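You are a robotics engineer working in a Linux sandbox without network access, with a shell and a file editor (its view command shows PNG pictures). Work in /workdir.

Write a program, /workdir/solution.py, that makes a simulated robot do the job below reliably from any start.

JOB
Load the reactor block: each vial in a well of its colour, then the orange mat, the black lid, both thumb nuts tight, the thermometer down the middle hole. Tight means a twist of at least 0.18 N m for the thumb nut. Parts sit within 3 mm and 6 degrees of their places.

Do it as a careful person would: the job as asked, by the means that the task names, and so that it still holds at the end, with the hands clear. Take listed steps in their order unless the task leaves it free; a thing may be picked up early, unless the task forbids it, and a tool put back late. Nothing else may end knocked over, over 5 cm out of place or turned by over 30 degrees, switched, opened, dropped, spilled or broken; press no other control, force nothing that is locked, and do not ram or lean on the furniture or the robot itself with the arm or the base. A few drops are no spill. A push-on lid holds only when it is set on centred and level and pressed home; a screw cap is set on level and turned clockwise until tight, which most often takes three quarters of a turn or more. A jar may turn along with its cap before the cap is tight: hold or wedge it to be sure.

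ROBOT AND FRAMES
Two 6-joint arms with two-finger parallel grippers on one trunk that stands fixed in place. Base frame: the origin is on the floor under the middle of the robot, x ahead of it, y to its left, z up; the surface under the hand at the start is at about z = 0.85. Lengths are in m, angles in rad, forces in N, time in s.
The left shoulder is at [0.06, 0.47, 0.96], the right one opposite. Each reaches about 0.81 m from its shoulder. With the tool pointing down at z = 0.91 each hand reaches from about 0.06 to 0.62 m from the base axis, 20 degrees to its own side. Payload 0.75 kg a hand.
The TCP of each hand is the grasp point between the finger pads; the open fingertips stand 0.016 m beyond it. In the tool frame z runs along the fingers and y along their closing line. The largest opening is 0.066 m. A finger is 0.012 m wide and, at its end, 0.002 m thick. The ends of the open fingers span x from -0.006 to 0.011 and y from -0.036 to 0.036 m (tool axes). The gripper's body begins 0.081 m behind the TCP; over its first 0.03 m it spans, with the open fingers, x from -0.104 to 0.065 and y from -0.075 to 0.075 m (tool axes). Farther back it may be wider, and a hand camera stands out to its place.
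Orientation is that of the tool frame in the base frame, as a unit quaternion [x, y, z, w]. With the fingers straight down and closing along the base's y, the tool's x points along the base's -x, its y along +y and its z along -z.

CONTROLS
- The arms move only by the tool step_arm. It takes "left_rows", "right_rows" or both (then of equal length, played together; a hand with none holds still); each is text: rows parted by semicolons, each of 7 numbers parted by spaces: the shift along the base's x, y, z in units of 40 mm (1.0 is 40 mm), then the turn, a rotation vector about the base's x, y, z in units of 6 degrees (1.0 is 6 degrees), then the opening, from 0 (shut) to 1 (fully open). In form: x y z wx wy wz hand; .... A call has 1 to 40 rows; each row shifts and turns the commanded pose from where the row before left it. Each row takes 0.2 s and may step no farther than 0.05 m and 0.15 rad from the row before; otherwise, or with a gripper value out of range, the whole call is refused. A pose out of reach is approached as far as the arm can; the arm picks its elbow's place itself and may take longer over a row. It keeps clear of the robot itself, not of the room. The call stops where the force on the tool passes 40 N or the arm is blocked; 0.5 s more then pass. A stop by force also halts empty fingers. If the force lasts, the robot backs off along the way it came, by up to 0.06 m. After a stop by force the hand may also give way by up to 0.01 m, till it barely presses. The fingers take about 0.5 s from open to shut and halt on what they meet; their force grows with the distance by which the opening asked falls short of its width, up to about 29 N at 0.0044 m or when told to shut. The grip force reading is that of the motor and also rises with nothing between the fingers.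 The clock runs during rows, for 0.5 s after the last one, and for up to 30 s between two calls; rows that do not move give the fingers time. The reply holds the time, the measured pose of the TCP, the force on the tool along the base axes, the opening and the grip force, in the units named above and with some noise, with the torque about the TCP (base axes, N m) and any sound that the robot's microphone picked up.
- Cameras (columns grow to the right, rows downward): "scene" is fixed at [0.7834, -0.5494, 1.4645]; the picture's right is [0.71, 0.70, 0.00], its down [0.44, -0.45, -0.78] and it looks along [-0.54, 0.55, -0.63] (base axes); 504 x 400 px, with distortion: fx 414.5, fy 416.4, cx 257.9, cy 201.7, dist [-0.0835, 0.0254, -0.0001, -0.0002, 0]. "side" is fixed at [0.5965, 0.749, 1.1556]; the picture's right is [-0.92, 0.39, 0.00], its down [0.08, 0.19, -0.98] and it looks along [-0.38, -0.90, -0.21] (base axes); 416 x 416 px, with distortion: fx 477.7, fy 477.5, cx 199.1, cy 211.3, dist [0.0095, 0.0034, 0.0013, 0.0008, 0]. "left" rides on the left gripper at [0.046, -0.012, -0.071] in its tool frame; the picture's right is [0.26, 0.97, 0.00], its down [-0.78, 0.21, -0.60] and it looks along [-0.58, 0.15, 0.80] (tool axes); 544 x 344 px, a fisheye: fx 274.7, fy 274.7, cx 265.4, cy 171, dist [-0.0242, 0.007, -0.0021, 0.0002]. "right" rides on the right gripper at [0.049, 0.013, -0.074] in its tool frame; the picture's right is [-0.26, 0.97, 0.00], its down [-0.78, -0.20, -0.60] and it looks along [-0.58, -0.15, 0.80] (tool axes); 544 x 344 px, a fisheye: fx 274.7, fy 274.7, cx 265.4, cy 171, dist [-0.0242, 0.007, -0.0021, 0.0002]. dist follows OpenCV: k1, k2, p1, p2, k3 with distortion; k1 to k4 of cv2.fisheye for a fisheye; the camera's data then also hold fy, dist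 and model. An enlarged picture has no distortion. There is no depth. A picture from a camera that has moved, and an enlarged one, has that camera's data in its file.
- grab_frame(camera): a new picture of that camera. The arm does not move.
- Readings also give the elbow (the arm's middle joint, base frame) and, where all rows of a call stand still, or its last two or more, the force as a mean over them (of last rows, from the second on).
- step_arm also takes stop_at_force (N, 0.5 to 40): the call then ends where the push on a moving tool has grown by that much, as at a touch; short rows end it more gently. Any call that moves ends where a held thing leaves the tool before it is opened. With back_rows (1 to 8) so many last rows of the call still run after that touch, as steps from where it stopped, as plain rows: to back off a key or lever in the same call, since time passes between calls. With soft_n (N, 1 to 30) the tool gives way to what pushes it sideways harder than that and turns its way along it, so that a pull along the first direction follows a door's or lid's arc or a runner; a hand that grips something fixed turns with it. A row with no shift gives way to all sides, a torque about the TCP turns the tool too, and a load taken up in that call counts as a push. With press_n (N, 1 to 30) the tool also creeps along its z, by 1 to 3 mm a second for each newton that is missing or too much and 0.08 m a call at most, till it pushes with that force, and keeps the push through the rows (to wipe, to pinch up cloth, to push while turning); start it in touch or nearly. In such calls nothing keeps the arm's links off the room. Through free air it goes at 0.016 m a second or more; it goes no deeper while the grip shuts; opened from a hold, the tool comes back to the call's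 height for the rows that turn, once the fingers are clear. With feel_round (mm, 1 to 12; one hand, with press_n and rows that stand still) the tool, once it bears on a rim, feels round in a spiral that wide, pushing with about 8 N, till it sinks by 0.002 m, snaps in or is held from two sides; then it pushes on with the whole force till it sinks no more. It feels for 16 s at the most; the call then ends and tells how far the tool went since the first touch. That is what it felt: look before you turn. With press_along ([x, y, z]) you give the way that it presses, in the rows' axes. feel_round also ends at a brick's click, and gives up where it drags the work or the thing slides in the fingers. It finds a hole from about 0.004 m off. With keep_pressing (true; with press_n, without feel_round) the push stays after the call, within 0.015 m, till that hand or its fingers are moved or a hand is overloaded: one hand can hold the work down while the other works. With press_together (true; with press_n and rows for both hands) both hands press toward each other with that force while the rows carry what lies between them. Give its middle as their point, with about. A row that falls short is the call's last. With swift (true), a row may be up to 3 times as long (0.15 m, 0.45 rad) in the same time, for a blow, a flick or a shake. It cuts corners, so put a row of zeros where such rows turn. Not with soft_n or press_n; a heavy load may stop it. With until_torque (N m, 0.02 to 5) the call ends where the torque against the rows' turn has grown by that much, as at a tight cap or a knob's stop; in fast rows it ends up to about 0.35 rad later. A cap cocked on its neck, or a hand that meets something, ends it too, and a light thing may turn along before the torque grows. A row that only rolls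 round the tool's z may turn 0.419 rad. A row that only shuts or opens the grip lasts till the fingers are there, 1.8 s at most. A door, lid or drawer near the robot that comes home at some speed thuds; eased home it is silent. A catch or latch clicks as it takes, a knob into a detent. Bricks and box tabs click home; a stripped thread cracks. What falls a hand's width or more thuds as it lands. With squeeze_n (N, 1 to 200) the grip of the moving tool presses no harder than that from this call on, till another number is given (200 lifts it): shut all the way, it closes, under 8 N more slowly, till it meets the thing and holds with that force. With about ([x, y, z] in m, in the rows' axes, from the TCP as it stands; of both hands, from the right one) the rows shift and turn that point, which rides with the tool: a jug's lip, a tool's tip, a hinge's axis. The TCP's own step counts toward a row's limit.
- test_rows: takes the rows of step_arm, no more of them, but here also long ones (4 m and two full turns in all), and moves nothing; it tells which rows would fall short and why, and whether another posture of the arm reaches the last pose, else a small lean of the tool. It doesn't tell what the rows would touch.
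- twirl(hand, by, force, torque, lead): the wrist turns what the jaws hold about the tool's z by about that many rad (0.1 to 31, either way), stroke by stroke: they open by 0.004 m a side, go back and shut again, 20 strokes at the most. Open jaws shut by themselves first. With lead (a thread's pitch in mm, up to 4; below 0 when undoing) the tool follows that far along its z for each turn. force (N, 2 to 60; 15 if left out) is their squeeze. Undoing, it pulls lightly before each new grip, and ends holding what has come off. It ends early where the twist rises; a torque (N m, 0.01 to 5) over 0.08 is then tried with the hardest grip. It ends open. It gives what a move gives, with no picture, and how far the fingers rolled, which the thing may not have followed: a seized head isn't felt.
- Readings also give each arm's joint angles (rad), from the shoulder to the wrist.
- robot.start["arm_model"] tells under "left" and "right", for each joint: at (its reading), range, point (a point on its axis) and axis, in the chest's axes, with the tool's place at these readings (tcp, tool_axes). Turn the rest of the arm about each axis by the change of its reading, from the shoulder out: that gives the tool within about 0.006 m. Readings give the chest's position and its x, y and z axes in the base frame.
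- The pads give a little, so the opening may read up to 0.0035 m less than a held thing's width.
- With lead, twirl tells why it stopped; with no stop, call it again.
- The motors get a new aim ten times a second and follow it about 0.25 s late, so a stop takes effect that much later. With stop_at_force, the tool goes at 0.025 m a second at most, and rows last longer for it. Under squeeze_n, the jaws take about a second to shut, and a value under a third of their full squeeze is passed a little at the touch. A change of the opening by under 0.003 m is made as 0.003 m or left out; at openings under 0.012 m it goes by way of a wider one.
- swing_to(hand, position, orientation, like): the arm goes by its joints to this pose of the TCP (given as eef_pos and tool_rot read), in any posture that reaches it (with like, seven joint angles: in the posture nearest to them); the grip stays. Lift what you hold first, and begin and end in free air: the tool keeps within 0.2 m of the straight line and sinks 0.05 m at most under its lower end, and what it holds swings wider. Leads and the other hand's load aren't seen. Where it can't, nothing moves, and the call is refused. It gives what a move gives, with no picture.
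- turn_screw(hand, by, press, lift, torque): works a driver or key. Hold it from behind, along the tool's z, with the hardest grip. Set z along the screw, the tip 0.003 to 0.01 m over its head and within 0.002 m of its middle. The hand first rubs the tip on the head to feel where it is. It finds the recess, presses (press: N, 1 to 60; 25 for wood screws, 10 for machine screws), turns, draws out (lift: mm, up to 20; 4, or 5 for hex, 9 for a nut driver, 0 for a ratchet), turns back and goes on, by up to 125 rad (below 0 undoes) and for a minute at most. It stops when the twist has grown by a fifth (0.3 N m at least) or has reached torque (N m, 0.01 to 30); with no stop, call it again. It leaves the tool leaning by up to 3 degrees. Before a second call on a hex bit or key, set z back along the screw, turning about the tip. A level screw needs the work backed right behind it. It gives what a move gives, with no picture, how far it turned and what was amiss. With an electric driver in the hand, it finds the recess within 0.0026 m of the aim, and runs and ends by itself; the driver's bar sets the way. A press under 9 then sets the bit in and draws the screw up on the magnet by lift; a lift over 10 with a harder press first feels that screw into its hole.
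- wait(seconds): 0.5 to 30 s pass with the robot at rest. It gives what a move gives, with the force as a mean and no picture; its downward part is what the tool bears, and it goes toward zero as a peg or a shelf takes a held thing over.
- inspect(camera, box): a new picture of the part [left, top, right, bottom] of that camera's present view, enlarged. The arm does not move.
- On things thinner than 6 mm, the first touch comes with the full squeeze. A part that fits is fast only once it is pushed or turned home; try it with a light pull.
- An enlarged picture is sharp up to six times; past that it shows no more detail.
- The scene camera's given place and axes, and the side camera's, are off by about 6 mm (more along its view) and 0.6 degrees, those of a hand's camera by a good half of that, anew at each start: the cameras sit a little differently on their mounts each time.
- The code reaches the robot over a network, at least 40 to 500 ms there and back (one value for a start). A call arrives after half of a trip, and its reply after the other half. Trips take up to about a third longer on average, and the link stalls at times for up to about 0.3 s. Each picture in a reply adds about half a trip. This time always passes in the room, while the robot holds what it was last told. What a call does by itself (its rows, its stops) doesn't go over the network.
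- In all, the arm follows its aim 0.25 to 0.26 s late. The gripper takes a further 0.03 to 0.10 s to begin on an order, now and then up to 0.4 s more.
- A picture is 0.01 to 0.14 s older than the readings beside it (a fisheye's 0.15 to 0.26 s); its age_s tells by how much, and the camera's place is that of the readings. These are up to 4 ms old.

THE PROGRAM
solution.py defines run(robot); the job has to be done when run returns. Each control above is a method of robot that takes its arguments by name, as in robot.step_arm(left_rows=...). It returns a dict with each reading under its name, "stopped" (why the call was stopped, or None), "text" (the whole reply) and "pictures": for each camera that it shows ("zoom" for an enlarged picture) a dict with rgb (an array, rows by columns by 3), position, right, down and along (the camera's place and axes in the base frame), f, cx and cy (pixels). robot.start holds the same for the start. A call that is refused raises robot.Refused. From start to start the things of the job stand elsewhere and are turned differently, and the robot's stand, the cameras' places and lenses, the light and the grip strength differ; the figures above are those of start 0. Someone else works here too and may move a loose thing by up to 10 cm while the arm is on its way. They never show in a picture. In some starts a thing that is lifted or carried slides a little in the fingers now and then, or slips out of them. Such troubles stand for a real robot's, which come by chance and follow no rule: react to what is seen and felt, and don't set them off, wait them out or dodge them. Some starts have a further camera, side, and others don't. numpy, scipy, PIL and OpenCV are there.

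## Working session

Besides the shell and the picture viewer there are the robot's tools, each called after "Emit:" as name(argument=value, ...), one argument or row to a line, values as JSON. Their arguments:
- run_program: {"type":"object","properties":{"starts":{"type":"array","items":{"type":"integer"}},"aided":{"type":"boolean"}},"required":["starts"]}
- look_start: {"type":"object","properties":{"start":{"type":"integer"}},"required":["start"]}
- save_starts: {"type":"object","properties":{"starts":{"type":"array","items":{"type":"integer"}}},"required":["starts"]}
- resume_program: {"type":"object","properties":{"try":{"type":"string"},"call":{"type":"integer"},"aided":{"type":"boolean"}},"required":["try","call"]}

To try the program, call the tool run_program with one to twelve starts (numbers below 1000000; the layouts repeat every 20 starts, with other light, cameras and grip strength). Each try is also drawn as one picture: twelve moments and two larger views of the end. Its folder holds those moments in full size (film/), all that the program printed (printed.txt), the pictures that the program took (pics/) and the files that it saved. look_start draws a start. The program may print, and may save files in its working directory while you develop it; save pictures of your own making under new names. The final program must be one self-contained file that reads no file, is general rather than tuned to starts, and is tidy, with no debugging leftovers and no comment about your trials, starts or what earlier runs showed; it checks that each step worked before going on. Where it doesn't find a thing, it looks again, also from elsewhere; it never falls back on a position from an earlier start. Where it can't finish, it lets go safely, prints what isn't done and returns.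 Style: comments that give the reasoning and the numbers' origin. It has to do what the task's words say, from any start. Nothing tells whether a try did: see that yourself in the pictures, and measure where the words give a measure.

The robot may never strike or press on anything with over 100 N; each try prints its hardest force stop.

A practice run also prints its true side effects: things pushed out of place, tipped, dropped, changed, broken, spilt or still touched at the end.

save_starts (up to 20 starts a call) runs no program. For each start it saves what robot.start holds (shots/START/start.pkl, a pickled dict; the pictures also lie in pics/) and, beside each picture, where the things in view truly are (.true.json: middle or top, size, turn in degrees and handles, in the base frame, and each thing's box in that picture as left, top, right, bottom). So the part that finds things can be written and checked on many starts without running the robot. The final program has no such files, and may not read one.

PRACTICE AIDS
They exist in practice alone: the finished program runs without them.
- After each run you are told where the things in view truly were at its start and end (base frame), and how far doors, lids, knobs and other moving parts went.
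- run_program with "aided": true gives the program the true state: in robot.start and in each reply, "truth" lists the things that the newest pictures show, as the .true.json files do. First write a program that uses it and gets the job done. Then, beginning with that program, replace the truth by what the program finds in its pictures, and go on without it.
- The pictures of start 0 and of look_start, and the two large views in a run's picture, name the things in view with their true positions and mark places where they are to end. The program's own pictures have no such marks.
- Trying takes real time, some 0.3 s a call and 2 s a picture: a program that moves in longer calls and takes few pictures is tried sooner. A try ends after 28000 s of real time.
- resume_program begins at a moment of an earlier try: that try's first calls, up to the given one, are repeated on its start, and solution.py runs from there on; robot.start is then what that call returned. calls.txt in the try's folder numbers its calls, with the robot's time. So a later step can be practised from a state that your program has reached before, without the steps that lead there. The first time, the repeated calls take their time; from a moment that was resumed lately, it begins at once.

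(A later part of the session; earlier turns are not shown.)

```bash
cd /workdir; ls; ls src dev; wc src/*; cat dev/build.sh
```

```text
dev
pics
runs
shots
solution.py
src
src_023
src_024
start0
v
dev:
a1.py
a2.py
a3.py
a4.py
a5.py
a6.py
a7.py
a8.py
a9.py
b1.py
b2.py
b3.py
b4.py
b5.py
b6.py
b7.py
b8.py
base.py
build.sh
c1.py
c2.py
c3.py
c4.py
c5.py
c6.py
c7.py
c8.py
c9.py
cache
cache2
cal1.pkl
cal9.pkl
d1.py
d2.py
d3.py
d4.py
d5.py
d6.py
dry.py
e1.py
e2.py
e3.py
e4.py
e5.py
e6.py
e7.py
e8.py
e9.py
f1.py
f2.py
f3.py
f4.py
f5.py
f6.py
f7.py
fake.py
g1.py
g2.py
g3.py
g4.py
h0.py
h1.py
h2.py
h3.py
h4.py
h4p.sh
h5.py
h6.py
h7.py
h8.py
i1.py
i2.py
i3.py
i4.py
j1.py
j2.py
k1.py
k2.py
k3.py
k4.py
k5.py
k6.py
k7.py
lib.py
m1.py
m2.py
m3.py
m4.py
m5.py
m6.py
m7.py
m8.py
m9.py
mkres.py
mont.py
montage.py
plot.py
replay.py
t1.py
t2.py
t3.py
t4.py
t5.py
tail.py
tm.py
truth.py
vis0.py
w1.py

src:
p1_arm.py
p2_vision.py
p3_calibrate.py
p4_things.py
p5_find.py
p6_plan.py
p7_handle.py
p8_job.py
   402   2506  19007 src/p1_arm.py
   263   1836  13481 src/p2_vision.py
   158   1199   8687 src/p3_calibrate.py
   257   1896  12687 src/p4_things.py
   298   2186  17452 src/p5_find.py
    94    841   6140 src/p6_plan.py
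   144   1002   7959 src/p7_handle.py
   295   1907  15799 src/p8_job.py
  1911  13373 101212 total
#!/bin/sh
# usage: build.sh [extra dev files]; "final" = no harness
cd /workdir
if [ "$1" = final ]; then cat src/p*.py | grep -v '# DEV$' > solution.py; else cat src/p*.py "$@" dev/tail.py > solution.py; fi
python3 -c "import ast;ast.parse(open('/workdir/solution.py').read())"
```

```bash
cd /workdir; cat src/p8_job.py
```

```text
# ---------------------------------------------------------------- the job

PITCH = 1 * MM  # of the M6 studs
TIGHT = 0.2  # N m: the 0.18 asked for, and a tenth more
WRIST_FRICTION, TWIST_NOISE = 0.06, 0.035  # N m, read in free turns


class Job(Hands):
    """Each step does whatever is still missing of it, so it can be taken up again after a mishap."""

    def __init__(self, robot):
        super().__init__([Arm(robot, "right"), Arm(robot, "left")])
        self.tours, self.calibrated = 0, False

    def survey(self):
        """Looks over the bench till all things are found; the first time, this also calibrates the arms."""
        self.forget()
        pictures = []
        for _ in range(3):
            pictures += self.tour(self.tours)
            self.tours += 1
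            if not self.calibrated and calibrate(self.arms, (self.block, self.rack), pictures):
                self.calibrated = True
                self.block.read_colours(pictures)
            if self.calibrated:
                self.take_stock(pictures)
            if all(thing.pose is not None for thing in self.things):
                break
        if not self.calibrated:
            raise Trouble("the pictures don't agree on the block and the rack")

    def on_block(self, x, y, height):
        return self.block.pose @ pose([x, y, height - BLOCK_TOP])

    def free(self, places, things):
        """Those places on the block that none of these things has taken."""
        return [place for place in places if all(norm((thing.pose[:3, 3] - carry(self.block.pose, place))[:2]) > 10 * MM
                                                 for thing in things if thing in self.placed)]

    def sight_block(self, arm, near=None):
        """Notes where the block is, by its rings or by the plate that covers them. Seen from the
        same pose of the arm as the load, the arm's errors drop out."""
        self.measure_load(arm)
        top, rings = self.cover(), carry(self.block.pose, self.block.marks)
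        if top is self.block:
            picture = arm.look(rings if near is None else rings[np.argsort(norm(rings - near))[:6]])
        else:
            picture = arm.look(body(top))
        hiding = [arm.load, *(self.placed if top is self.block else [])]
        picture = picture.without(*(body(thing, top.pose[2, 3]) for thing in hiding))
        T, support = fit(top.outline, top.pose, [picture], [3 * MM, 3 * MM, MM, 0.3 * DEG, 0.3 * DEG, DEG], **LONG_SEARCH)
        note("block", round(support, 2), change(top.pose, T))  # DEV
        if support < 0.5:
            raise Trouble("the block isn't where it was")
        self.move_block(T @ inverse(top.pose))

    def sight_mark(self, arm, seat, way, outline, mark):
        """Sights a stud or the middle hole, at `mark` in the block's axes, past the load."""
        expected = self.block.pose @ pose(mark)
        around = carry(expected, np.vstack([circle(r, count=12)[:, :3] for r in (4 * MM, 8 * MM, 12 * MM)]))
        view = self.clear_view(arm, shifted(seat, (way + 20 * MM) * Z) @ inverse(arm.held), around, MM * np.array([25, 40, 60]))
        move = arm.line if norm((arm.tool - view)[:3, 3]) < 0.07 else arm.swing
        move(view)
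        self.measure_load(arm)
        picture = arm.look(around).without(*carry(arm.load.pose, arm.load.parts))
        T, support = fit(outline, expected, [picture], [3 * MM, 3 * MM, 0.5 * MM] + [0.1 * DEG] * 3, **WIDE_SEARCH)
        note("mark", round(support, 2), change(expected, T), "view", ((view @ arm.held - seat)[:3, 3] * 1e3).round())  # DEV
        if support < 0.4:
            raise Trouble("the block isn't where it was")
        self.move_block(pose((T - expected)[:3, 3]))

    def let_go(self, arm):
        """Lets go of what was threaded in, and checks from a little way back that it sits in its place."""
        thing = arm.load
        self.release(arm)
        thing.pose, high = self.block.pose @ self.bound[1], arm.over(arm.tool)
        back = shifted(high, 40 * MM * unit((high @ arm.camera_in_tool() - thing.pose)[:3, 3] * [1, 1, 0]))
        arm.swing(back if arm.room(back) > 0 else high)
        if not self.is_seated([arm.look(body(thing, BLOCK_TOP))]):
            raise Trouble(f"the {thing.name} doesn't sit in its place")

    def wells_for(self, vial):
        wells = [mark for mark, colour in zip(self.block.marks, self.block.colours) if colour == vial.colour]
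        return [self.on_block(*well[:2], WELL_FLOOR) for well in self.free(wells, self.vials)]

    def next_vial(self):
        """From right to left, so that the arms take few turns. One that is hemmed in waits,
        and so does one that lies: the hand needs room to lean over it."""
        for vial in sorted((v for v in self.loose(self.vials) if v.pose is not None), key=lambda v: (v.pose[2, 2] < 0.5, v.pose[1, 3])):
            if min(self.costs(arm, vial, vial.pose, vial.grasps)[0].min() for arm in self.arms) < 6:
                return vial
        return min(self.loose(self.vials), key=lambda vial: vial.pose is None)

    def load_vials(self):
        while self.loose(self.vials):
            vial = self.next_vial()
            goals, way = self.wells_for(vial), BLOCK_TOP - WELL_FLOOR
            arm, index = self.fetch(vial, goals, 3)
            goal = self.turned_to_hand(arm, goals[index])
            arm.swing(shifted(goal, (way + 22 * MM) * Z) @ inverse(arm.held))
            self.thread(arm, goal, way, lambda: self.sight_block(arm, goal[:3, 3]))
            self.let_go(arm)

    def load_plate(self, plate):
        if plate in self.placed:
            return
        for nut in self.loose(self.nuts):  # one that lies on the plate has to go first
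            if nut.pose is not None and plate.pose is not None and gap(carry(nut.pose, nut.middle) * [1, 1, 0], plate.prisms()) < 3 * MM:
                rests = self.rests(nut)
                arm, index = self.fetch(nut, rests)
                self.set_down(arm, rests[index])
        arm, _ = self.fetch(plate, [self.on_block(0, 0, plate.seat)], 2)
        goal, way = self.turned_to_hand(arm, self.on_block(0, 0, plate.seat)), STUD_TOP - plate.seat

        def sight():  # the plate hides what is under it, so the block is seen from aside
            over = shifted(goal, (SAFE_HEIGHT + 5 * MM - plate.seat) * Z) @ inverse(arm.held)
            top = self.cover()
            points = np.vstack([curve[:, :3] for curve, _ in top.outline(Z)])
            arm.swing(self.clear_view(arm, over, carry(top.pose, points), MM * np.array([60, 90, 120])))
            self.sight_block(arm)
            arm.swing(shifted(goal, (way + 16 * MM) * Z) @ inverse(arm.held))

        self.thread(arm, goal, way, sight)
        self.let_go(arm)

    def start_nut(self, nut):
        if nut.pose is not None:  # with the vials gone, it shows better which way up it is
            nut.pose = self.identify(nut, carry(nut.pose, nut.middle))
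        studs, way = self.free(self.block.studs, self.nuts), 8.5 * MM  # it slides on that far, till the thread bites
        goals = [self.on_block(*stud[:2], STUD_TOP - way) for stud in studs]
        arm, index = self.fetch(nut, goals, 3)
        goal, tip = self.turned_to_hand(arm, goals[index]), studs[index] + (STUD_TOP - BLOCK_TOP) * Z
        self.thread(arm, goal, way, lambda: self.sight_mark(arm, goal, way, stud_outline, tip))
        self.let_go(arm)

    def gauge(self, arm, nut):
        """Notes where a nut is on its stud, and gives its height over the lid. The knurls make it seem 1 mm higher.
        A hand that followed each small error sideways would drag the block along, stroke by stroke."""
        picture = arm.look(carry(nut.pose, 1.5 * nut.hull))
        T, support = fit(nut.outline, nut.pose, [picture], [2 * MM] * 3 + [0.5 * DEG, 0.5 * DEG, nut.spin_doubt], **WIDE_SEARCH)
        note("gauge", round(support, 2), change(nut.pose, T), round(T[2, 3] * 1e3, 1), seen("thumb nut"))  # DEV
        if support < 0.45 or T[2, 3] > STUD_TOP - 2 * MM:
            raise Trouble("the thumb nut isn't on its stud")
        if moved := norm((T - nut.pose)[:2, 3]) > 2.5 * MM:
            studs = carry(self.block.pose, self.block.studs)[:, :2]
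            studs[norm(studs - T[:2, 3]).argmin()] = T[:2, 3]
            self.move_block(level_pose(self.block.studs, studs, self.block.pose[2, 3]) @ inverse(self.block.pose))
        nut.pose = shifted(nut.pose, (T - nut.pose)[:3, 3] * [moved, moved, 1])
        return T[2, 3] - NUT_SEAT - MM

    def reach_for(self, nut):
        """Brings a hand over a nut on its stud. Gives the arm and its grasps along a stroke."""
        arm, grasps = self.stroke(nut)
        note("stroke", arm.side, len(grasps), np.degrees(np.arccos(-grasps[0, 2, 2])))  # DEV
        self.use(arm)
        arm.opening = nut.opening
        arm.swing(shifted(nut.pose @ grasps[0], 25 * MM * Z))
        return arm, grasps

    def take_nut(self, arm, nut, grasps):
        """Grips a nut on its stud. Gives the joint angles along the stroke from there."""
        T = nut.pose @ grasps[0]
        off = arm.tool[:3, 3] - T[:3, 3]
        if norm(off * [1, 1, 0.5]) < 2 * MM:  # still in place from the stroke before
            arm.grip(0, squeeze_n=nut.squeeze)
        else:
            self.close_on(arm, nut, T, 14 * MM if off[2] > 10 * MM else 3 * MM)
        path = np.array([arm.joints_for(nut.pose @ grasp) for grasp in grasps])
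        return path + arm.q - path[0]

    def run_down(self, nut):
        """Spins a nut down to within a millimetre of the lid. One that went on alone would tip the lid up."""
        arm, grasps = self.reach_for(nut)
        turned = 0
        while (steps := min(int((self.gauge(arm, nut) - 0.8 * MM) / PITCH * len(nut.spins)), len(grasps) - 1)) >= min(6, len(grasps) - 1):
            if turned > 14 * len(nut.spins):  # twice the thread's length
                raise Trouble("the thumb nut doesn't go down its stud")
            path = self.take_nut(arm, nut, grasps)[:steps + 1]
            arm.follow(path[1:], swift=True)
            if norm((arm.tool - arm.tool_at(path[-1]))[:3, 3]) > 1.5 * MM:  # a leaning hand strays, and takes the block along
                note("strayed", change(arm.tool_at(path[-1]), arm.tool))  # DEV
                arm.follow(path[-1:])
            note("turned", steps, arm.read("ft_torque"), arm.read("wrist_force"), change(nut.pose @ grasps[steps], arm.tool))  # DEV
            arm.grip(nut.opening)
            arm.follow(path[::-1][1:], swift=True)
            turned += steps
        arm.line(shifted(arm.tool, 30 * MM * Z), 10 * MM)

    def wring(self, nut):
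        """Turns a nut on, by half a turn at most. Gives whether it is tight. The twist is kept low:
        from about 0.3 N m on, weak fingers roll off the nut or the block turns on the bench."""
        arm, grasps = self.reach_for(nut)
        self.gauge(arm, nut)
        path = self.take_nut(arm, nut, grasps)
        start, tight, twists = arm.tool, False, []
        middle = carry(nut.pose, nut.middle)
        # The last joint tells the twist best. Leaning, it gets only a part of it, and up to 0.2 N m of sideways strain.
        enough = WRIST_FRICTION - TIGHT * start[2, 2] + 0.2 * norm(start[:2, 2])
        arm.follow(path[1:min(13, len(path) - 1)], until_torque=0.2)
        note("wring", arm.reply["stopped"], change(start, arm.tool), arm.read("ft_torque"))  # DEV
        onward = nut.pose @ turns(Z, -2.5 * DEG) @ inverse(nut.pose)
        for _ in range(16 if arm.reply["stopped"] else 0):  # the twist grows by about 0.25 N m a radian
            strayed = norm(carry(arm.tool @ inverse(start), middle) - middle)
            if tight or strayed > 4 * MM or norm(path - arm.q).argmin() == len(path) - 1:
                break
            arm.send([arm.aim + arm.joints_for(onward @ arm.tool) - arm.joints_for(arm.tool)] * 2)
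            twists.append(-arm.read("ft_torque") @ arm.read_pose()[:3, 2])
            note("  push", round(twists[-1], 2), change(start, arm.tool), round(strayed * 1e3, 1))  # DEV
            # The mean of the last few readings has to pass the mark by three times its own noise.
            tight = any(np.mean(twists[-n:]) - 3 * TWIST_NOISE / np.sqrt(n) > enough for n in range(1, len(twists) + 1))
        if tight:
            print(f"A thumb nut holds a twist of {np.mean(twists[-2:]) - WRIST_FRICTION:.2f} N m.")
        arm.grip(nut.opening)
        arm.line(shifted(arm.tool, 30 * MM * Z), 10 * MM)
        return tight

    def load_nuts(self):
        for nut in sorted(self.nuts, key=lambda nut: nut not in self.placed):
            if nut not in self.placed:
                self.start_nut(nut)
            self.run_down(nut)

    def tighten_nuts(self):
        """Tightens the nuts by turns, so that the lid bears evenly. One eases the other, so each is brought up tight twice."""
        checkpoint(self, "down")  # DEV
        nuts = [nut for nut in self.placed if nut in self.nuts][::-1]
        for nut in nuts * 12:
            if nut.tightened == min(other.tightened for other in nuts) < 2:
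                nut.tightened += self.wring(nut)
        if min(nut.tightened for nut in nuts) < 2:
            raise Trouble("the thumb nuts don't get tight")

    def load_thermometer(self):
        checkpoint(self, "tight")  # DEV
        thing, hole = self.thermometer, (NUT_SEAT - BLOCK_TOP) * Z
        if thing in self.placed:
            return
        goal = self.on_block(0, 0, NUT_SEAT - thing.stem + thing.drop)
        thing.drawn = not self.loose([thing])
        arm, _ = self.fetch(thing, [goal], 2)
        thing.drawn = True
        seat = shifted(self.turned_to_hand(arm, goal), -thing.drop * Z)
        self.thread(arm, seat, thing.stem, lambda: self.sight_mark(arm, seat, thing.stem, hole_outline, hole))
        self.let_go(arm)

    def free_hands(self, keep=None):
        """After a mishap: lifts the hands clear and sets down what they still hold."""
        for arm in self.arms:
            arm.send([arm.aim])
            if arm.load and not arm.grips(arm.load):
                arm.load = None
            if not arm.load:
                arm.grip(min(max(arm.opening, arm.read("gripper_width") + 10 * MM), FULL_OPENING))
            arm.line(arm.over(arm.tool), 10 * MM)
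            if arm.load and arm.load is not keep:
                self.put_aside(arm)

    def persist(self, step, tries):
        """Does a step. After each mishap it frees the hands, looks over the bench anew and takes the step up again."""
        for left in range(tries, -1, -1):
            try:
                if left < tries:
                    self.free_hands(keep=self.thermometer)  # it stands nowhere but in a hole
                    self.survey()
                return step()
            except Trouble as trouble:
                note("TROUBLE", trouble)  # DEV
                if not left:
                    raise
                print(f"Looking again: {trouble}.")


def run(robot):
    job = Job(robot)
    steps = [("finding the parts", job.survey, 1),
             ("the vials", job.load_vials, 10),
             ("the mat", lambda: job.load_plate(job.mat), 4),
             ("the lid", lambda: job.load_plate(job.lid), 4),
             ("putting on the thumb nuts", job.load_nuts, 6),
             ("tightening them", job.tighten_nuts, 3),
             ("the thermometer", job.load_thermometer, 4)]
    try:
        while steps:
            job.persist(*steps[0][1:])
            steps.pop(0)
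        print("The reactor block is loaded.")
    except Trouble as trouble:
        print(f"Gave up: {trouble}. Not done: {', '.join(name for name, _, _ in steps)}.")
    try:
        job.free_hands()
        job.use(None)
    except Trouble as trouble:
        print(f"The hands may not be clear: {trouble}.")
```

```bash
cd /workdir; cat src/p1_arm.py; cat dev/tail.py
```

```text
"""Loads the reactor block: vials, mat, lid, thumb nuts, thermometer."""
import copy
import itertools

import cv2
import numpy as np
from scipy import ndimage
from scipy.optimize import least_squares

MM = 0.001
DEG = np.pi / 180
X, Y, Z = np.eye(3)


class Trouble(Exception):
    """A step did not work out; the message says what was seen or felt."""


# ---------------------------------------------------------------- poses (4 x 4 matrices)

def pose(at=(0, 0, 0), turn=(0, 0, 0)):
    T = np.eye(4)
    T[:3, :3] = cv2.Rodrigues(np.array(turn, float))[0]
    T[:3, 3] = at
    return T


def turns(axis, angles):
    """A pose for each angle, turned that far about the unit axis."""
    K, angles = np.zeros((4, 4)), np.asarray(angles, float)[..., None, None]
    K[:3, :3] = np.cross(np.eye(3), axis)
    return np.eye(4) + np.sin(angles) * K + (1 - np.cos(angles)) * (K @ K)


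def inverse(T):
    return np.linalg.inv(T)


def carry(T, points):
    return np.asarray(points) @ T[:3, :3].T + T[:3, 3]


def shifted(T, by):
    return pose(by) @ T


def unit(v):
    return v / np.maximum(np.linalg.norm(v, axis=-1, keepdims=True), 1e-12)


def norm(v):
    return np.linalg.norm(v, axis=-1)


def turn_between(A, B):
    """The rotation vector, in base axes, that takes pose A's axes to B's."""
    return cv2.Rodrigues(B[:3, :3] @ A[:3, :3].T)[0].ravel()


def between(A, B, share):
    T = pose(turn=share * turn_between(A, B)) @ A
    T[:3, 3] = A[:3, 3] + share * (B[:3, 3] - A[:3, 3])
    return T


def tool_pose(at, heading, lean=0.0, roll=0.0):
    """Fingers down, the camera looking toward `heading`; `lean` swings the tips that way."""
    return pose(at, heading * Z) @ pose(turn=roll * X) @ pose(turn=(np.pi - lean) * Y)


def from_quaternion(at, q):
    sine = norm(np.array(q[:3]))
    return pose(at, 2 * np.arctan2(sine, q[3]) * unit(np.array(q[:3])))


# ---------------------------------------------------------------- the arm

# Links as robot.start["arm_model"] gives them: upper arm with a 60 mm crank, forearm, hand.
AXES = (Z, Y, Y, Z, Y, Z)
LINKS = ((0, 0, 0), (0.0595, 0, 0.3), (0, 0, 0.2), (0, 0, 0.1), (0, 0, 0.105), (0, 0, 0.0947))
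HAND_LENGTH = 0.1997
# Its joint ranges less a margin; the elbow also keeps 20 degrees off the stretched pose.
JOINT_LOW = np.array([-2.9, -1.7, 0.5, -2.6, 0.25, -2.95])
JOINT_HIGH = np.array([2.9, 1.17, 2.9, 2.6, 2.13, 2.95])
# Rough link masses (kg) and their places: they only shape the sag, whose size is calibrated.
MASSES = ((0, (0, 0, 0)), (0.8, (0.03, 0, 0.15)), (0.35, (0, 0, 0.1)), (0.4, (0, 0, 0.05)),
          (0.15, (0, 0, 0.1)), (0.6, (-0.02, 0, 0.005)))
# Expected size of the arm's errors: 6 joint zeros (rad), sag of joints 2 to 5 (rad per N m),
# the stand's shift and tilt, the camera's shift and turn on its mount.
ERROR_SIZE = np.r_[[2 * DEG] * 6, 0.2 * DEG, 0.3 * DEG, 0.5 * DEG, 0.5 * DEG,
                   [2 * MM] * 3, [0.4 * DEG] * 2, [6 * MM] * 3, [0.4 * DEG] * 3]
FULL_OPENING = 66 * MM
TIP = 16 * MM  # the fingertips, beyond the TCP
PAD = np.array([3 * MM, 0, TIP - 2 * MM])  # the fingers slope inward, so they pinch here, with their tips
BENCH = 0.85
SAFE_HEIGHT = 0.96  # 2 cm over the tallest part, the thermometer in its tube


def finger_points(opening):
    """Points over each finger, in tool axes. They were measured in side views: the rows give
    a height over the tip, x of the back and front, y of the inner and outer face."""
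    cuts = MM * np.array([[0, -1.7, 8.3, 0, 1.6], [45, -18, 17, 4.5, 22.4], [62, -27, 28, 6.2, 28], [72, -25, 25, 7.2, 28]])
    up = np.arange(0, 73, 4) * MM
    back, front, inner, outer = (np.interp(up, cuts[:, 0], column) for column in cuts[:, 1:].T)
    finger = np.concatenate([np.c_[x, opening / 2 + y, TIP - up] for x in np.linspace(back, front, 4) for y in (inner, outer)])
    return np.array([finger, finger * [1, -1, 1]])


def hand_points(opening):
    """The fingers and the underside of the gripper's body: the rail with the camera, and the nose."""
    rail, nose = np.mgrid[-31:66:8, -78:79:13, -72:-71], np.mgrid[-104:-31:12, -52:53:13, -81:-80]
    return np.vstack([*finger_points(opening), MM * rail.reshape(3, -1).T, MM * nose.reshape(3, -1).T])


class Arm:
    """One arm. Poses are true ones: the readings corrected by the calibrated errors."""

    def __init__(self, robot, side):
        start = robot.start
        self.robot, self.side = robot, side
        self.shoulder = np.add(start["arm_model"][side]["point"][1], start["chest position"])
        self.errors = np.zeros(len(ERROR_SIZE))
        self.reply = start
        self.mount = inverse(self.read_pose()) @ camera_pose(start["pictures"][side])
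        self.bench_colour = bench_colour(start["pictures"][side]["rgb"])
        self.dazzled = np.mean(start["pictures"][side]["rgb"].min(-1) > 250) > 0.3  # its camera overexposes the bench
        self.first_picture = Picture(self, start["pictures"][side])
        self.q = self.solve(self.read_pose())
        self.aim = self.solve(tool_pose(start[side + "_eef_pos"], 0))
        self.opening = FULL_OPENING
        self.load = self.held = self.origin = None  # what it holds, its pose in the tool's axes, where it was
        self.keep_off = []  # obstacles that stand above SAFE_HEIGHT

    def read(self, name):
        return np.array(self.reply[f"{self.side}_{name}"])

    def read_pose(self):
        return from_quaternion(self.read("eef_pos"), self.read("tool_rot"))

    def chain(self, q):
        """The frame of each joint, then the tool's."""
        frames, T = [], pose(self.shoulder)
        for axis, angle, link in zip(AXES, q, LINKS):
            T = T @ pose(turn=axis * angle)
            frames.append(T)
            T = T @ pose(link)
        return frames + [T]

    def solve(self, T):
        """Joint angles, elbow up, for poses of the ideal arm; NaN where it is too far."""
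        d = T[..., :3, 3] - HAND_LENGTH * T[..., :3, 2] - self.shoulder
        upper, fore, span = np.hypot(0.0595, 0.3), 0.3, norm(d)
        span = np.where((span < upper + fore) & (span > 0.05), span, np.nan)
        line = np.arctan2(norm(d[..., :2]), d[..., 2])
        q1 = np.arctan2(d[..., 1], d[..., 0])
        q2 = line - np.arccos((upper**2 + span**2 - fore**2) / (2 * upper * span)) - np.arctan2(0.0595, 0.3)
        pitch = line + np.arccos((fore**2 + span**2 - upper**2) / (2 * fore * span))
        W = turns(Y, -pitch) @ turns(Z, -q1) @ T
        return np.stack([q1, q2, pitch - q2, np.arctan2(W[..., 1, 2], W[..., 0, 2]),
                         np.arccos(np.clip(W[..., 2, 2], -1, 1)), np.arctan2(W[..., 2, 1], -W[..., 2, 0])], -1)

    def torques(self, q):
        """What the links' weight puts on each joint, N m."""
        frames = np.array(self.chain(q)[:6])
        mass = np.array([m for m, _ in MASSES])
        moment = mass[:, None] * [carry(F, c) for F, (_, c) in zip(frames, MASSES)]
        lever = np.cumsum(moment[::-1], 0)[::-1] - np.cumsum(mass[::-1])[::-1, None] * frames[:, :3, 3]
        axes = np.einsum("kij,kj->ki", frames[:, :3, :3], AXES)
        return 9.81 * (lever[:, 0] * axes[:, 1] - lever[:, 1] * axes[:, 0])

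    def sag(self, q, errors):
        """True minus read joint angles: wrong zeros, and flex under load."""
        return errors[:6] + np.r_[0, errors[6:10], 0] * self.torques(q)

    def dead_band(self, q):
        """Half the change of command that friction swallows when a joint reverses (rad, measured)."""
        return 0.003 + 0.0015 * abs(self.torques(q))

    def stand(self, errors):
        return pose(self.shoulder + errors[10:13], [*errors[13:15], 0]) @ pose(-self.shoulder)

    def tool_at(self, q, errors=None):
        errors = self.errors if errors is None else errors
        return self.stand(errors) @ self.chain(q + self.sag(q, errors))[-1]

    def camera_in_tool(self, errors=None):
        errors = self.errors if errors is None else errors
        return shifted(self.mount, errors[15:18]) @ pose(turn=errors[18:21])

    @property
    def tool(self):
        return self.tool_at(self.q)

    def joints_for(self, T):
        """The joint readings at which the tool truly has pose T."""
        true = self.solve(inverse(self.stand(self.errors)) @ T)
        if np.isnan(true).any():
            raise Trouble("a place is out of reach")
        return true - self.sag(true - self.errors[:6], self.errors)

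    def room(self, T):
        """How far (rad) the joints stay within their ranges at these poses; below 0 if they don't."""
        q = self.solve(inverse(self.stand(self.errors)) @ T) - self.errors[:6]
        margins = np.minimum(q - JOINT_LOW, JOINT_HIGH - q) * [1, 1, 0.6, 1, 1, 1]  # a straight elbow wobbles
        return np.nan_to_num(margins.min(-1), nan=-1)

    def bearing(self, point):
        return np.arctan2(point[1] - self.shoulder[1], point[0] - self.shoulder[0])

    # ---- moving

    def send(self, aims, **options):
        """Commands a list of joint angles, one to a row, and reads where the arm has got to."""
        poses = [self.chain(q)[-1] for q in [self.aim, *aims]]
        rows, longest = [], 2.94 if options.get("swift") else 0.98  # a row may take 0.05 m and 0.15 rad, or thrice that
        for A, B in zip(poses, poses[1:]):
            step, turn = B[:3, 3] - A[:3, 3], turn_between(A, B)
            parts = int(max(norm(step) / 0.05, norm(turn) / 0.15) / longest) + 1
            row = [*step / parts / 0.04, *turn / parts / (6 * DEG), self.opening / FULL_OPENING]
            rows += [" ".join(f"{v:.5f}" for v in row)] * parts
        for first in range(0, len(rows), 40):
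            self.reply = self.robot.step_arm(**{self.side + "_rows": ";".join(rows[first:first + 40])}, **options)
            if self.reply["stopped"]:
                self.take_up()
                if "stop_at_force" in options or "until_torque" in options:
                    return
                raise Trouble(f"the {self.side} arm stopped: {self.reply['stopped']}")
        self.aim, self.q = aims[-1], self.solve(self.read_pose())

    def take_up(self):
        """After a move that the robot ended by itself, the command is taken to lie where it stands."""
        q = self.solve(self.read_pose())
        self.aim, self.q = self.aim + q - self.q, q

    def follow(self, path, **options):
        """Moves through joint angles. Each joint's command leads by its dead band, and ends
        in the middle of that band, where the joint does not creep."""
        bias, band = self.aim - self.q, self.dead_band(path[-1])
        aims, lead, last = [], np.zeros(6), self.q
        for q in path:
            moves = abs(q - last) > 0.6e-3
            lead = np.where(moves, np.sign(q - last) * band, lead)
            last = np.where(moves, q, last)
            aims.append(last + bias + lead)
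        self.send(aims + [aims[-1]] * 2 + [last + bias], **options)

    def rest(self):
        """Waits till the joints stand still; near full stretch they go on for seconds."""
        for _ in range(8):
            before = self.q
            self.send([self.aim])
            if abs(self.q - before).max() < 1.5e-3:
                break

    def straight(self, T, step):
        """The joint angles along the tool's straight way to T, `step` apart."""
        A = self.tool
        rows = int(max(norm(T[:3, 3] - A[:3, 3]) / step, norm(turn_between(A, T)) / 0.12)) + 1
        return [self.joints_for(between(A, T, k / rows)) for k in range(1, rows + 1)]

    def line(self, T, step=25 * MM):
        self.follow(self.straight(T, step))

    def lowest(self, T):
        """The height of the lowest point of the fingers and their load at pose T."""
        points = finger_points(self.opening).reshape(-1, 3)
        if self.load:
            points = np.vstack([points, carry(self.held, self.load.hull)])
        return carry(T, points)[:, 2].min()

    def over(self, T):
        """T raised to a safe height, with the tips swung outward if the arm is too short for that."""
        at = T[:3, 3]
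        for lean in np.arange(0, 50, 4) * DEG:
            high = pose(at, lean * np.cross(unit((at - self.shoulder) * [1, 1, 0]), Z)) @ shifted(T, -at)
            high = shifted(high, max(SAFE_HEIGHT - self.lowest(high), 0) * Z)
            if self.room(high) > 0:
                return high
        raise Trouble("a place is out of reach")

    def swing(self, T):
        """Goes to T over everything on the bench: up, across by the joints (which never leaves
        their ranges), and down."""
        if self.lowest(self.tool) < SAFE_HEIGHT - 5 * MM:
            self.line(self.over(self.tool))
        high = self.over(T)
        goal = self.joints_for(high)
        rows = int(max(abs(goal - self.q) / [0.07, 0.07, 0.09, 0.12, 0.12, 0.13])) + 1
        path = np.linspace(self.q, goal, rows + 1)[1:]
        for q in path:  # where that way sags, the shoulder lifts; where it bulges toward tall things, the hand draws back
            tool = self.tool_at(q)
            q[1] -= max(SAFE_HEIGHT - self.lowest(tool), 0) / norm((tool[:3, 3] - self.shoulder)[:2])
            while self.keep_off and gap(carry(tool := self.tool_at(q), hand_points(self.opening)), self.keep_off).min() < 12 * MM:
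                if self.room(tool := shifted(tool, -4 * MM * X)) < -0.1:
                    break
                q[:] = self.joints_for(tool)
        self.follow(path)
        if high[2, 3] > T[2, 3] + MM:
            self.line(T)

    def sunk(self, points, height):
        """The joint angles at which the shoulder alone has brought points of the tool to a height."""
        q = self.q.copy()
        for _ in range(2):
            here = carry(self.tool_at(q), points).mean(0)
            q[1] += (here[2] - height) / norm((here - self.shoulder)[:2])
        return q

    def level(self, points):
        return carry(self.tool, points)[:, 2].mean()

    def sink(self, points, height, path=None):
        """Brings points of the tool down to a height: along a path, or else by the shoulder alone,
        which keeps the aim best (to 0.3 mm). The joints are soft, about 1 N a millimetre, so what is
        in the way just leaves the tool short, even after a further nudge. Gives by how much."""
        def by_shoulder(to):
            q = self.sunk(points, to)
            return np.linspace(self.q, q, int(abs(q[1] - self.q[1]) / 0.008) + 2)[1:]

        bias = self.aim - self.q
        self.follow(by_shoulder(height) if path is None else path)
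        tries = 2 if self.level(points) < height + 5 * MM else 1  # so little may be the joints' friction alone
        while tries and (before := self.level(points)) > height + 2 * MM:
            self.follow(by_shoulder(max(height, before - 4 * MM)))
            note("  nudge", round((before - height) * 1e3, 1), round((self.level(points) - height) * 1e3, 1))  # DEV
            tries -= self.level(points) > before - MM
        short = self.level(points) - height
        if short > 2.5 * MM:  # stop pressing
            self.send([self.q + bias])
        return short

    def slide_down(self, T, points):
        """Goes straight down to T, a centimetre at a time, unless something holds the tool up. Gives the way left."""
        way = self.level(points) - carry(T, points)[:, 2].mean()
        for height in np.linspace(way, 0, int(abs(way) / (10 * MM)) + 2)[1:]:
            stage = shifted(T, height * Z)
            short = self.sink(points, carry(stage, points)[:, 2].mean(), self.straight(stage, 4 * MM))
            note("  slide", round(height * 1e3), round(short * 1e3, 1), change(stage, self.tool))  # DEV
            if short > 4 * MM:
                break
        return height + short

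    def take_aim(self, T, points, hover, within):
        """Goes to `hover` over pose T, to where the shoulder alone will bring points of the tool
        to their places in that pose. Each order lands about 0.6 mm off, and the big joints stick
        too much for small steps. So the wrist swings out and back, always from the same side,
        till it is on aim."""
        goal = carry(T, points)
        height, wrist = goal[:, 2].mean(), np.eye(6)[3:]
        over = self.joints_for(T)
        over[1] -= hover / norm((goal.mean(0) - self.shoulder)[:2])
        self.line(self.tool_at(over), 12 * MM)
        for attempt in range(12):
            if self.level(points) < height + hover - 4 * MM:  # near full stretch the hand may land that low
                self.follow([self.sunk(points, height + hover)])
            q = self.sunk(points, height)
            here = carry(self.tool_at(q), points)
            miss = (goal - here)[:, :2]
            note("  aim", attempt, (miss * 1e3).round(1).tolist(), round((carry(self.tool, points)[:, 2].mean() - height) * 1e3, 1), "q3", self.q[2].round(2))  # DEV
            if norm(miss).max() < within * (1 + attempt / 8):
                return
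            if norm(miss).max() > 3.5 * MM or abs(self.q - over)[3:].max() > 0.04:
                self.line(self.tool_at(over))
                continue
            slope = np.array([(carry(self.tool_at(q + 1e-3 * joint), points) - here)[:, :2].ravel() for joint in wrist]).T / 1e-3
            step = np.linalg.solve(slope.T @ slope + 1e-4 * np.eye(3), slope.T @ miss.ravel())
            back = self.q + (0.7 if attempt else 1) * step @ wrist  # part of a later miss is chance
            self.follow([back + 0.008 * wrist.sum(0)] * 2 + [back])

    def grip(self, opening, rows=2, **options):
        self.opening = opening
        self.send([self.aim] * rows, **options)

    def grips(self, thing):
        return abs(self.read("gripper_width") + 1.5 * MM - thing.width) < 3.5 * MM  # the pads give up to 3.5 mm

    def would_show(self, T, points):
        """Which of these points the camera would show at tool pose T, past the fingers and their load."""
        picture = copy.copy(self.first_picture)
        picture.q, picture.opening = self.joints_for(T), self.load.width
        picture.locate()
        return picture.without(*carry(T @ self.held, self.load.parts)).shows(points)

    def look(self, points=None):
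        """A picture from the hand's camera: all its view, or enlarged to these points."""
        self.rest()
        if points is None:
            return Picture(self, self.robot.grab_frame(camera=self.side)["pictures"][self.side])
        size = np.array(self.first_picture.open.shape[::-1])
        uv = self.first_picture.project(points, self.tool @ self.camera_in_tool()).clip(0, size)
        half = np.clip(np.ptp(uv, axis=0).max() / 2 + 15, 45, size.min() / 2)
        middle = np.clip((uv.min(0) + uv.max(0)) / 2, half, size - half)
        box = [int(v) for v in (*middle - half, *middle + half)]
        return Picture(self, self.robot.inspect(camera=self.side, box=box)["pictures"]["zoom"])


def camera_pose(shot):
    T = np.eye(4)
    T[:3] = np.c_[shot["right"], shot["down"], shot["along"], shot["position"]]
    U, _, V = np.linalg.svd(T[:3, :3])
    T[:3, :3] = U @ V
    return T


# ======== dev harness (not part of the final program) ========
import pickle as _pickle, time as _time, traceback as _tb, sys as _sys, types as _types, io as _io
_SPY=[None]
def note(*a):
    s=_SPY[0]
    with open('notes.txt','a') as f: print('%d %d'%(s.base+len(s.log)-1,s.now),*a,file=f)
def change(A,B):
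    return ' '.join('%.1f'%v for v in (B[:3,3]-A[:3,3])*1e3)+' / '+' '.join('%.1f'%v for v in turn_between(A,B)/DEG)
def seen(name):
    return [(*t['centre'],round(t['yaw']),t.get('tilt')) for t in (_SPY[0].log[-1][2].get('truth') or []) if t['name']==name]
class Spy:
    def __init__(s, robot):
        s._r = robot; s.Refused = robot.Refused; s.start = robot.start; s.log = [('start', {}, s._strip(robot.start))]; s.base=0; s.now=0
    def _strip(s, r):
        r = dict(r); r['pictures'] = {k: {a: b for a, b in p.items() if a != 'rgb'} for k, p in r.get('pictures', {}).items()}; return r
    def __getattr__(s, name):
        f = getattr(s._r, name)
        def call(**k):
            t = _time.time(); r = f(**k); e = s._strip(r); e['real'] = _time.time() - t; s.log.append((name, k, e)); s.now=r.get('time',s.now); return r
        return call
    def save(s): _pickle.dump(s.log, open('log.pkl', 'wb'))
def state_of(job):
    for a in job.arms:
        if not hasattr(a,'shot0'): a.shot0=_SPY[0].log[0][2]['pictures'][a.side]
    arms=[{k:(job.things.index(v) if k=='load' and v else v) for k,v in vars(a).items() if k not in('robot','first_picture')} for a in job.arms]
    for a in arms: a['reply']=_SPY[0]._strip(a['reply'])
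    return dict(arms=arms,poses=[t.pose for t in job.things],block=job.block.pose,colours=job.block.colours,rack=job.rack.pose,supports=job.bars,
        placed=[job.things.index(t) for t in job.placed],tours=job.tours,tight=[job.things.index(t) for t in getattr(job,'tight',[])],working=job.arms.index(job.working),call=_SPY[0].base+len(_SPY[0].log)-1,extra=getattr(job,'extra',None))
def checkpoint(job,name):
    st=state_of(job); _pickle.dump(st,open('cp_%s.pkl'%name,'wb')); note('CHECKPOINT',name)
def reply_key(r): return np.r_[r['left_eef_pos'],r['right_eef_pos']] if 'left_eef_pos' in r else np.tile(list(r['pictures'].values())[0]['position'],2)
def restore(robot,st=None):
    if st is None: st=min(STATES,key=lambda s:np.abs(s['key']-reply_key(robot.start)).sum())
    arms=[Arm.__new__(Arm) for _ in range(2)]; job=Job.__new__(Job); Bench.__init__(job,arms); job.calibrated=True; job.tours=st.get('tours',1); job.tight=[job.things[k] for k in st.get('tight',[])]
    for a,d in zip(arms,st['arms']):
        vars(a).update(d); a.robot=robot
        if 'first_shot' in d: a.shot0=d['first_shot']
        a.first_picture=Picture.__new__(Picture); sh=a.shot0
        vars(a.first_picture).update(f=sh['f'],middle=np.array([sh['cx'],sh['cy']]),lens=sh['dist'],open=np.ones((344,544)),rgb=np.zeros((344,544,3),np.float32),arm=a)
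        if 'bench_colour' not in d: a.bench_colour=np.float32([1.07,1.03,.9])
        if a.load is not None: a.load=job.things[a.load]
    for t,T in zip(job.things,st['poses']): t.pose=T
    job.block.pose,job.block.colours,job.rack.pose,job.bars=st['block'],st['colours'],st['rack'],st['supports']
    job.placed=[job.things[k] for k in sorted(st['placed'])]; job.working=arms[st['working']]; job.extra=st['extra']
    if _SPY[0]: _SPY[0].base=st['call']; open('base.txt','w').write(str(st['call']))
    return job
_run = run
def run(robot):
    spy = _SPY[0] = Spy(robot)
    try: _run(spy)
    except Exception: note(_tb.format_exc()); print(_tb.format_exc()[-300:])
    finally: spy.save()
```

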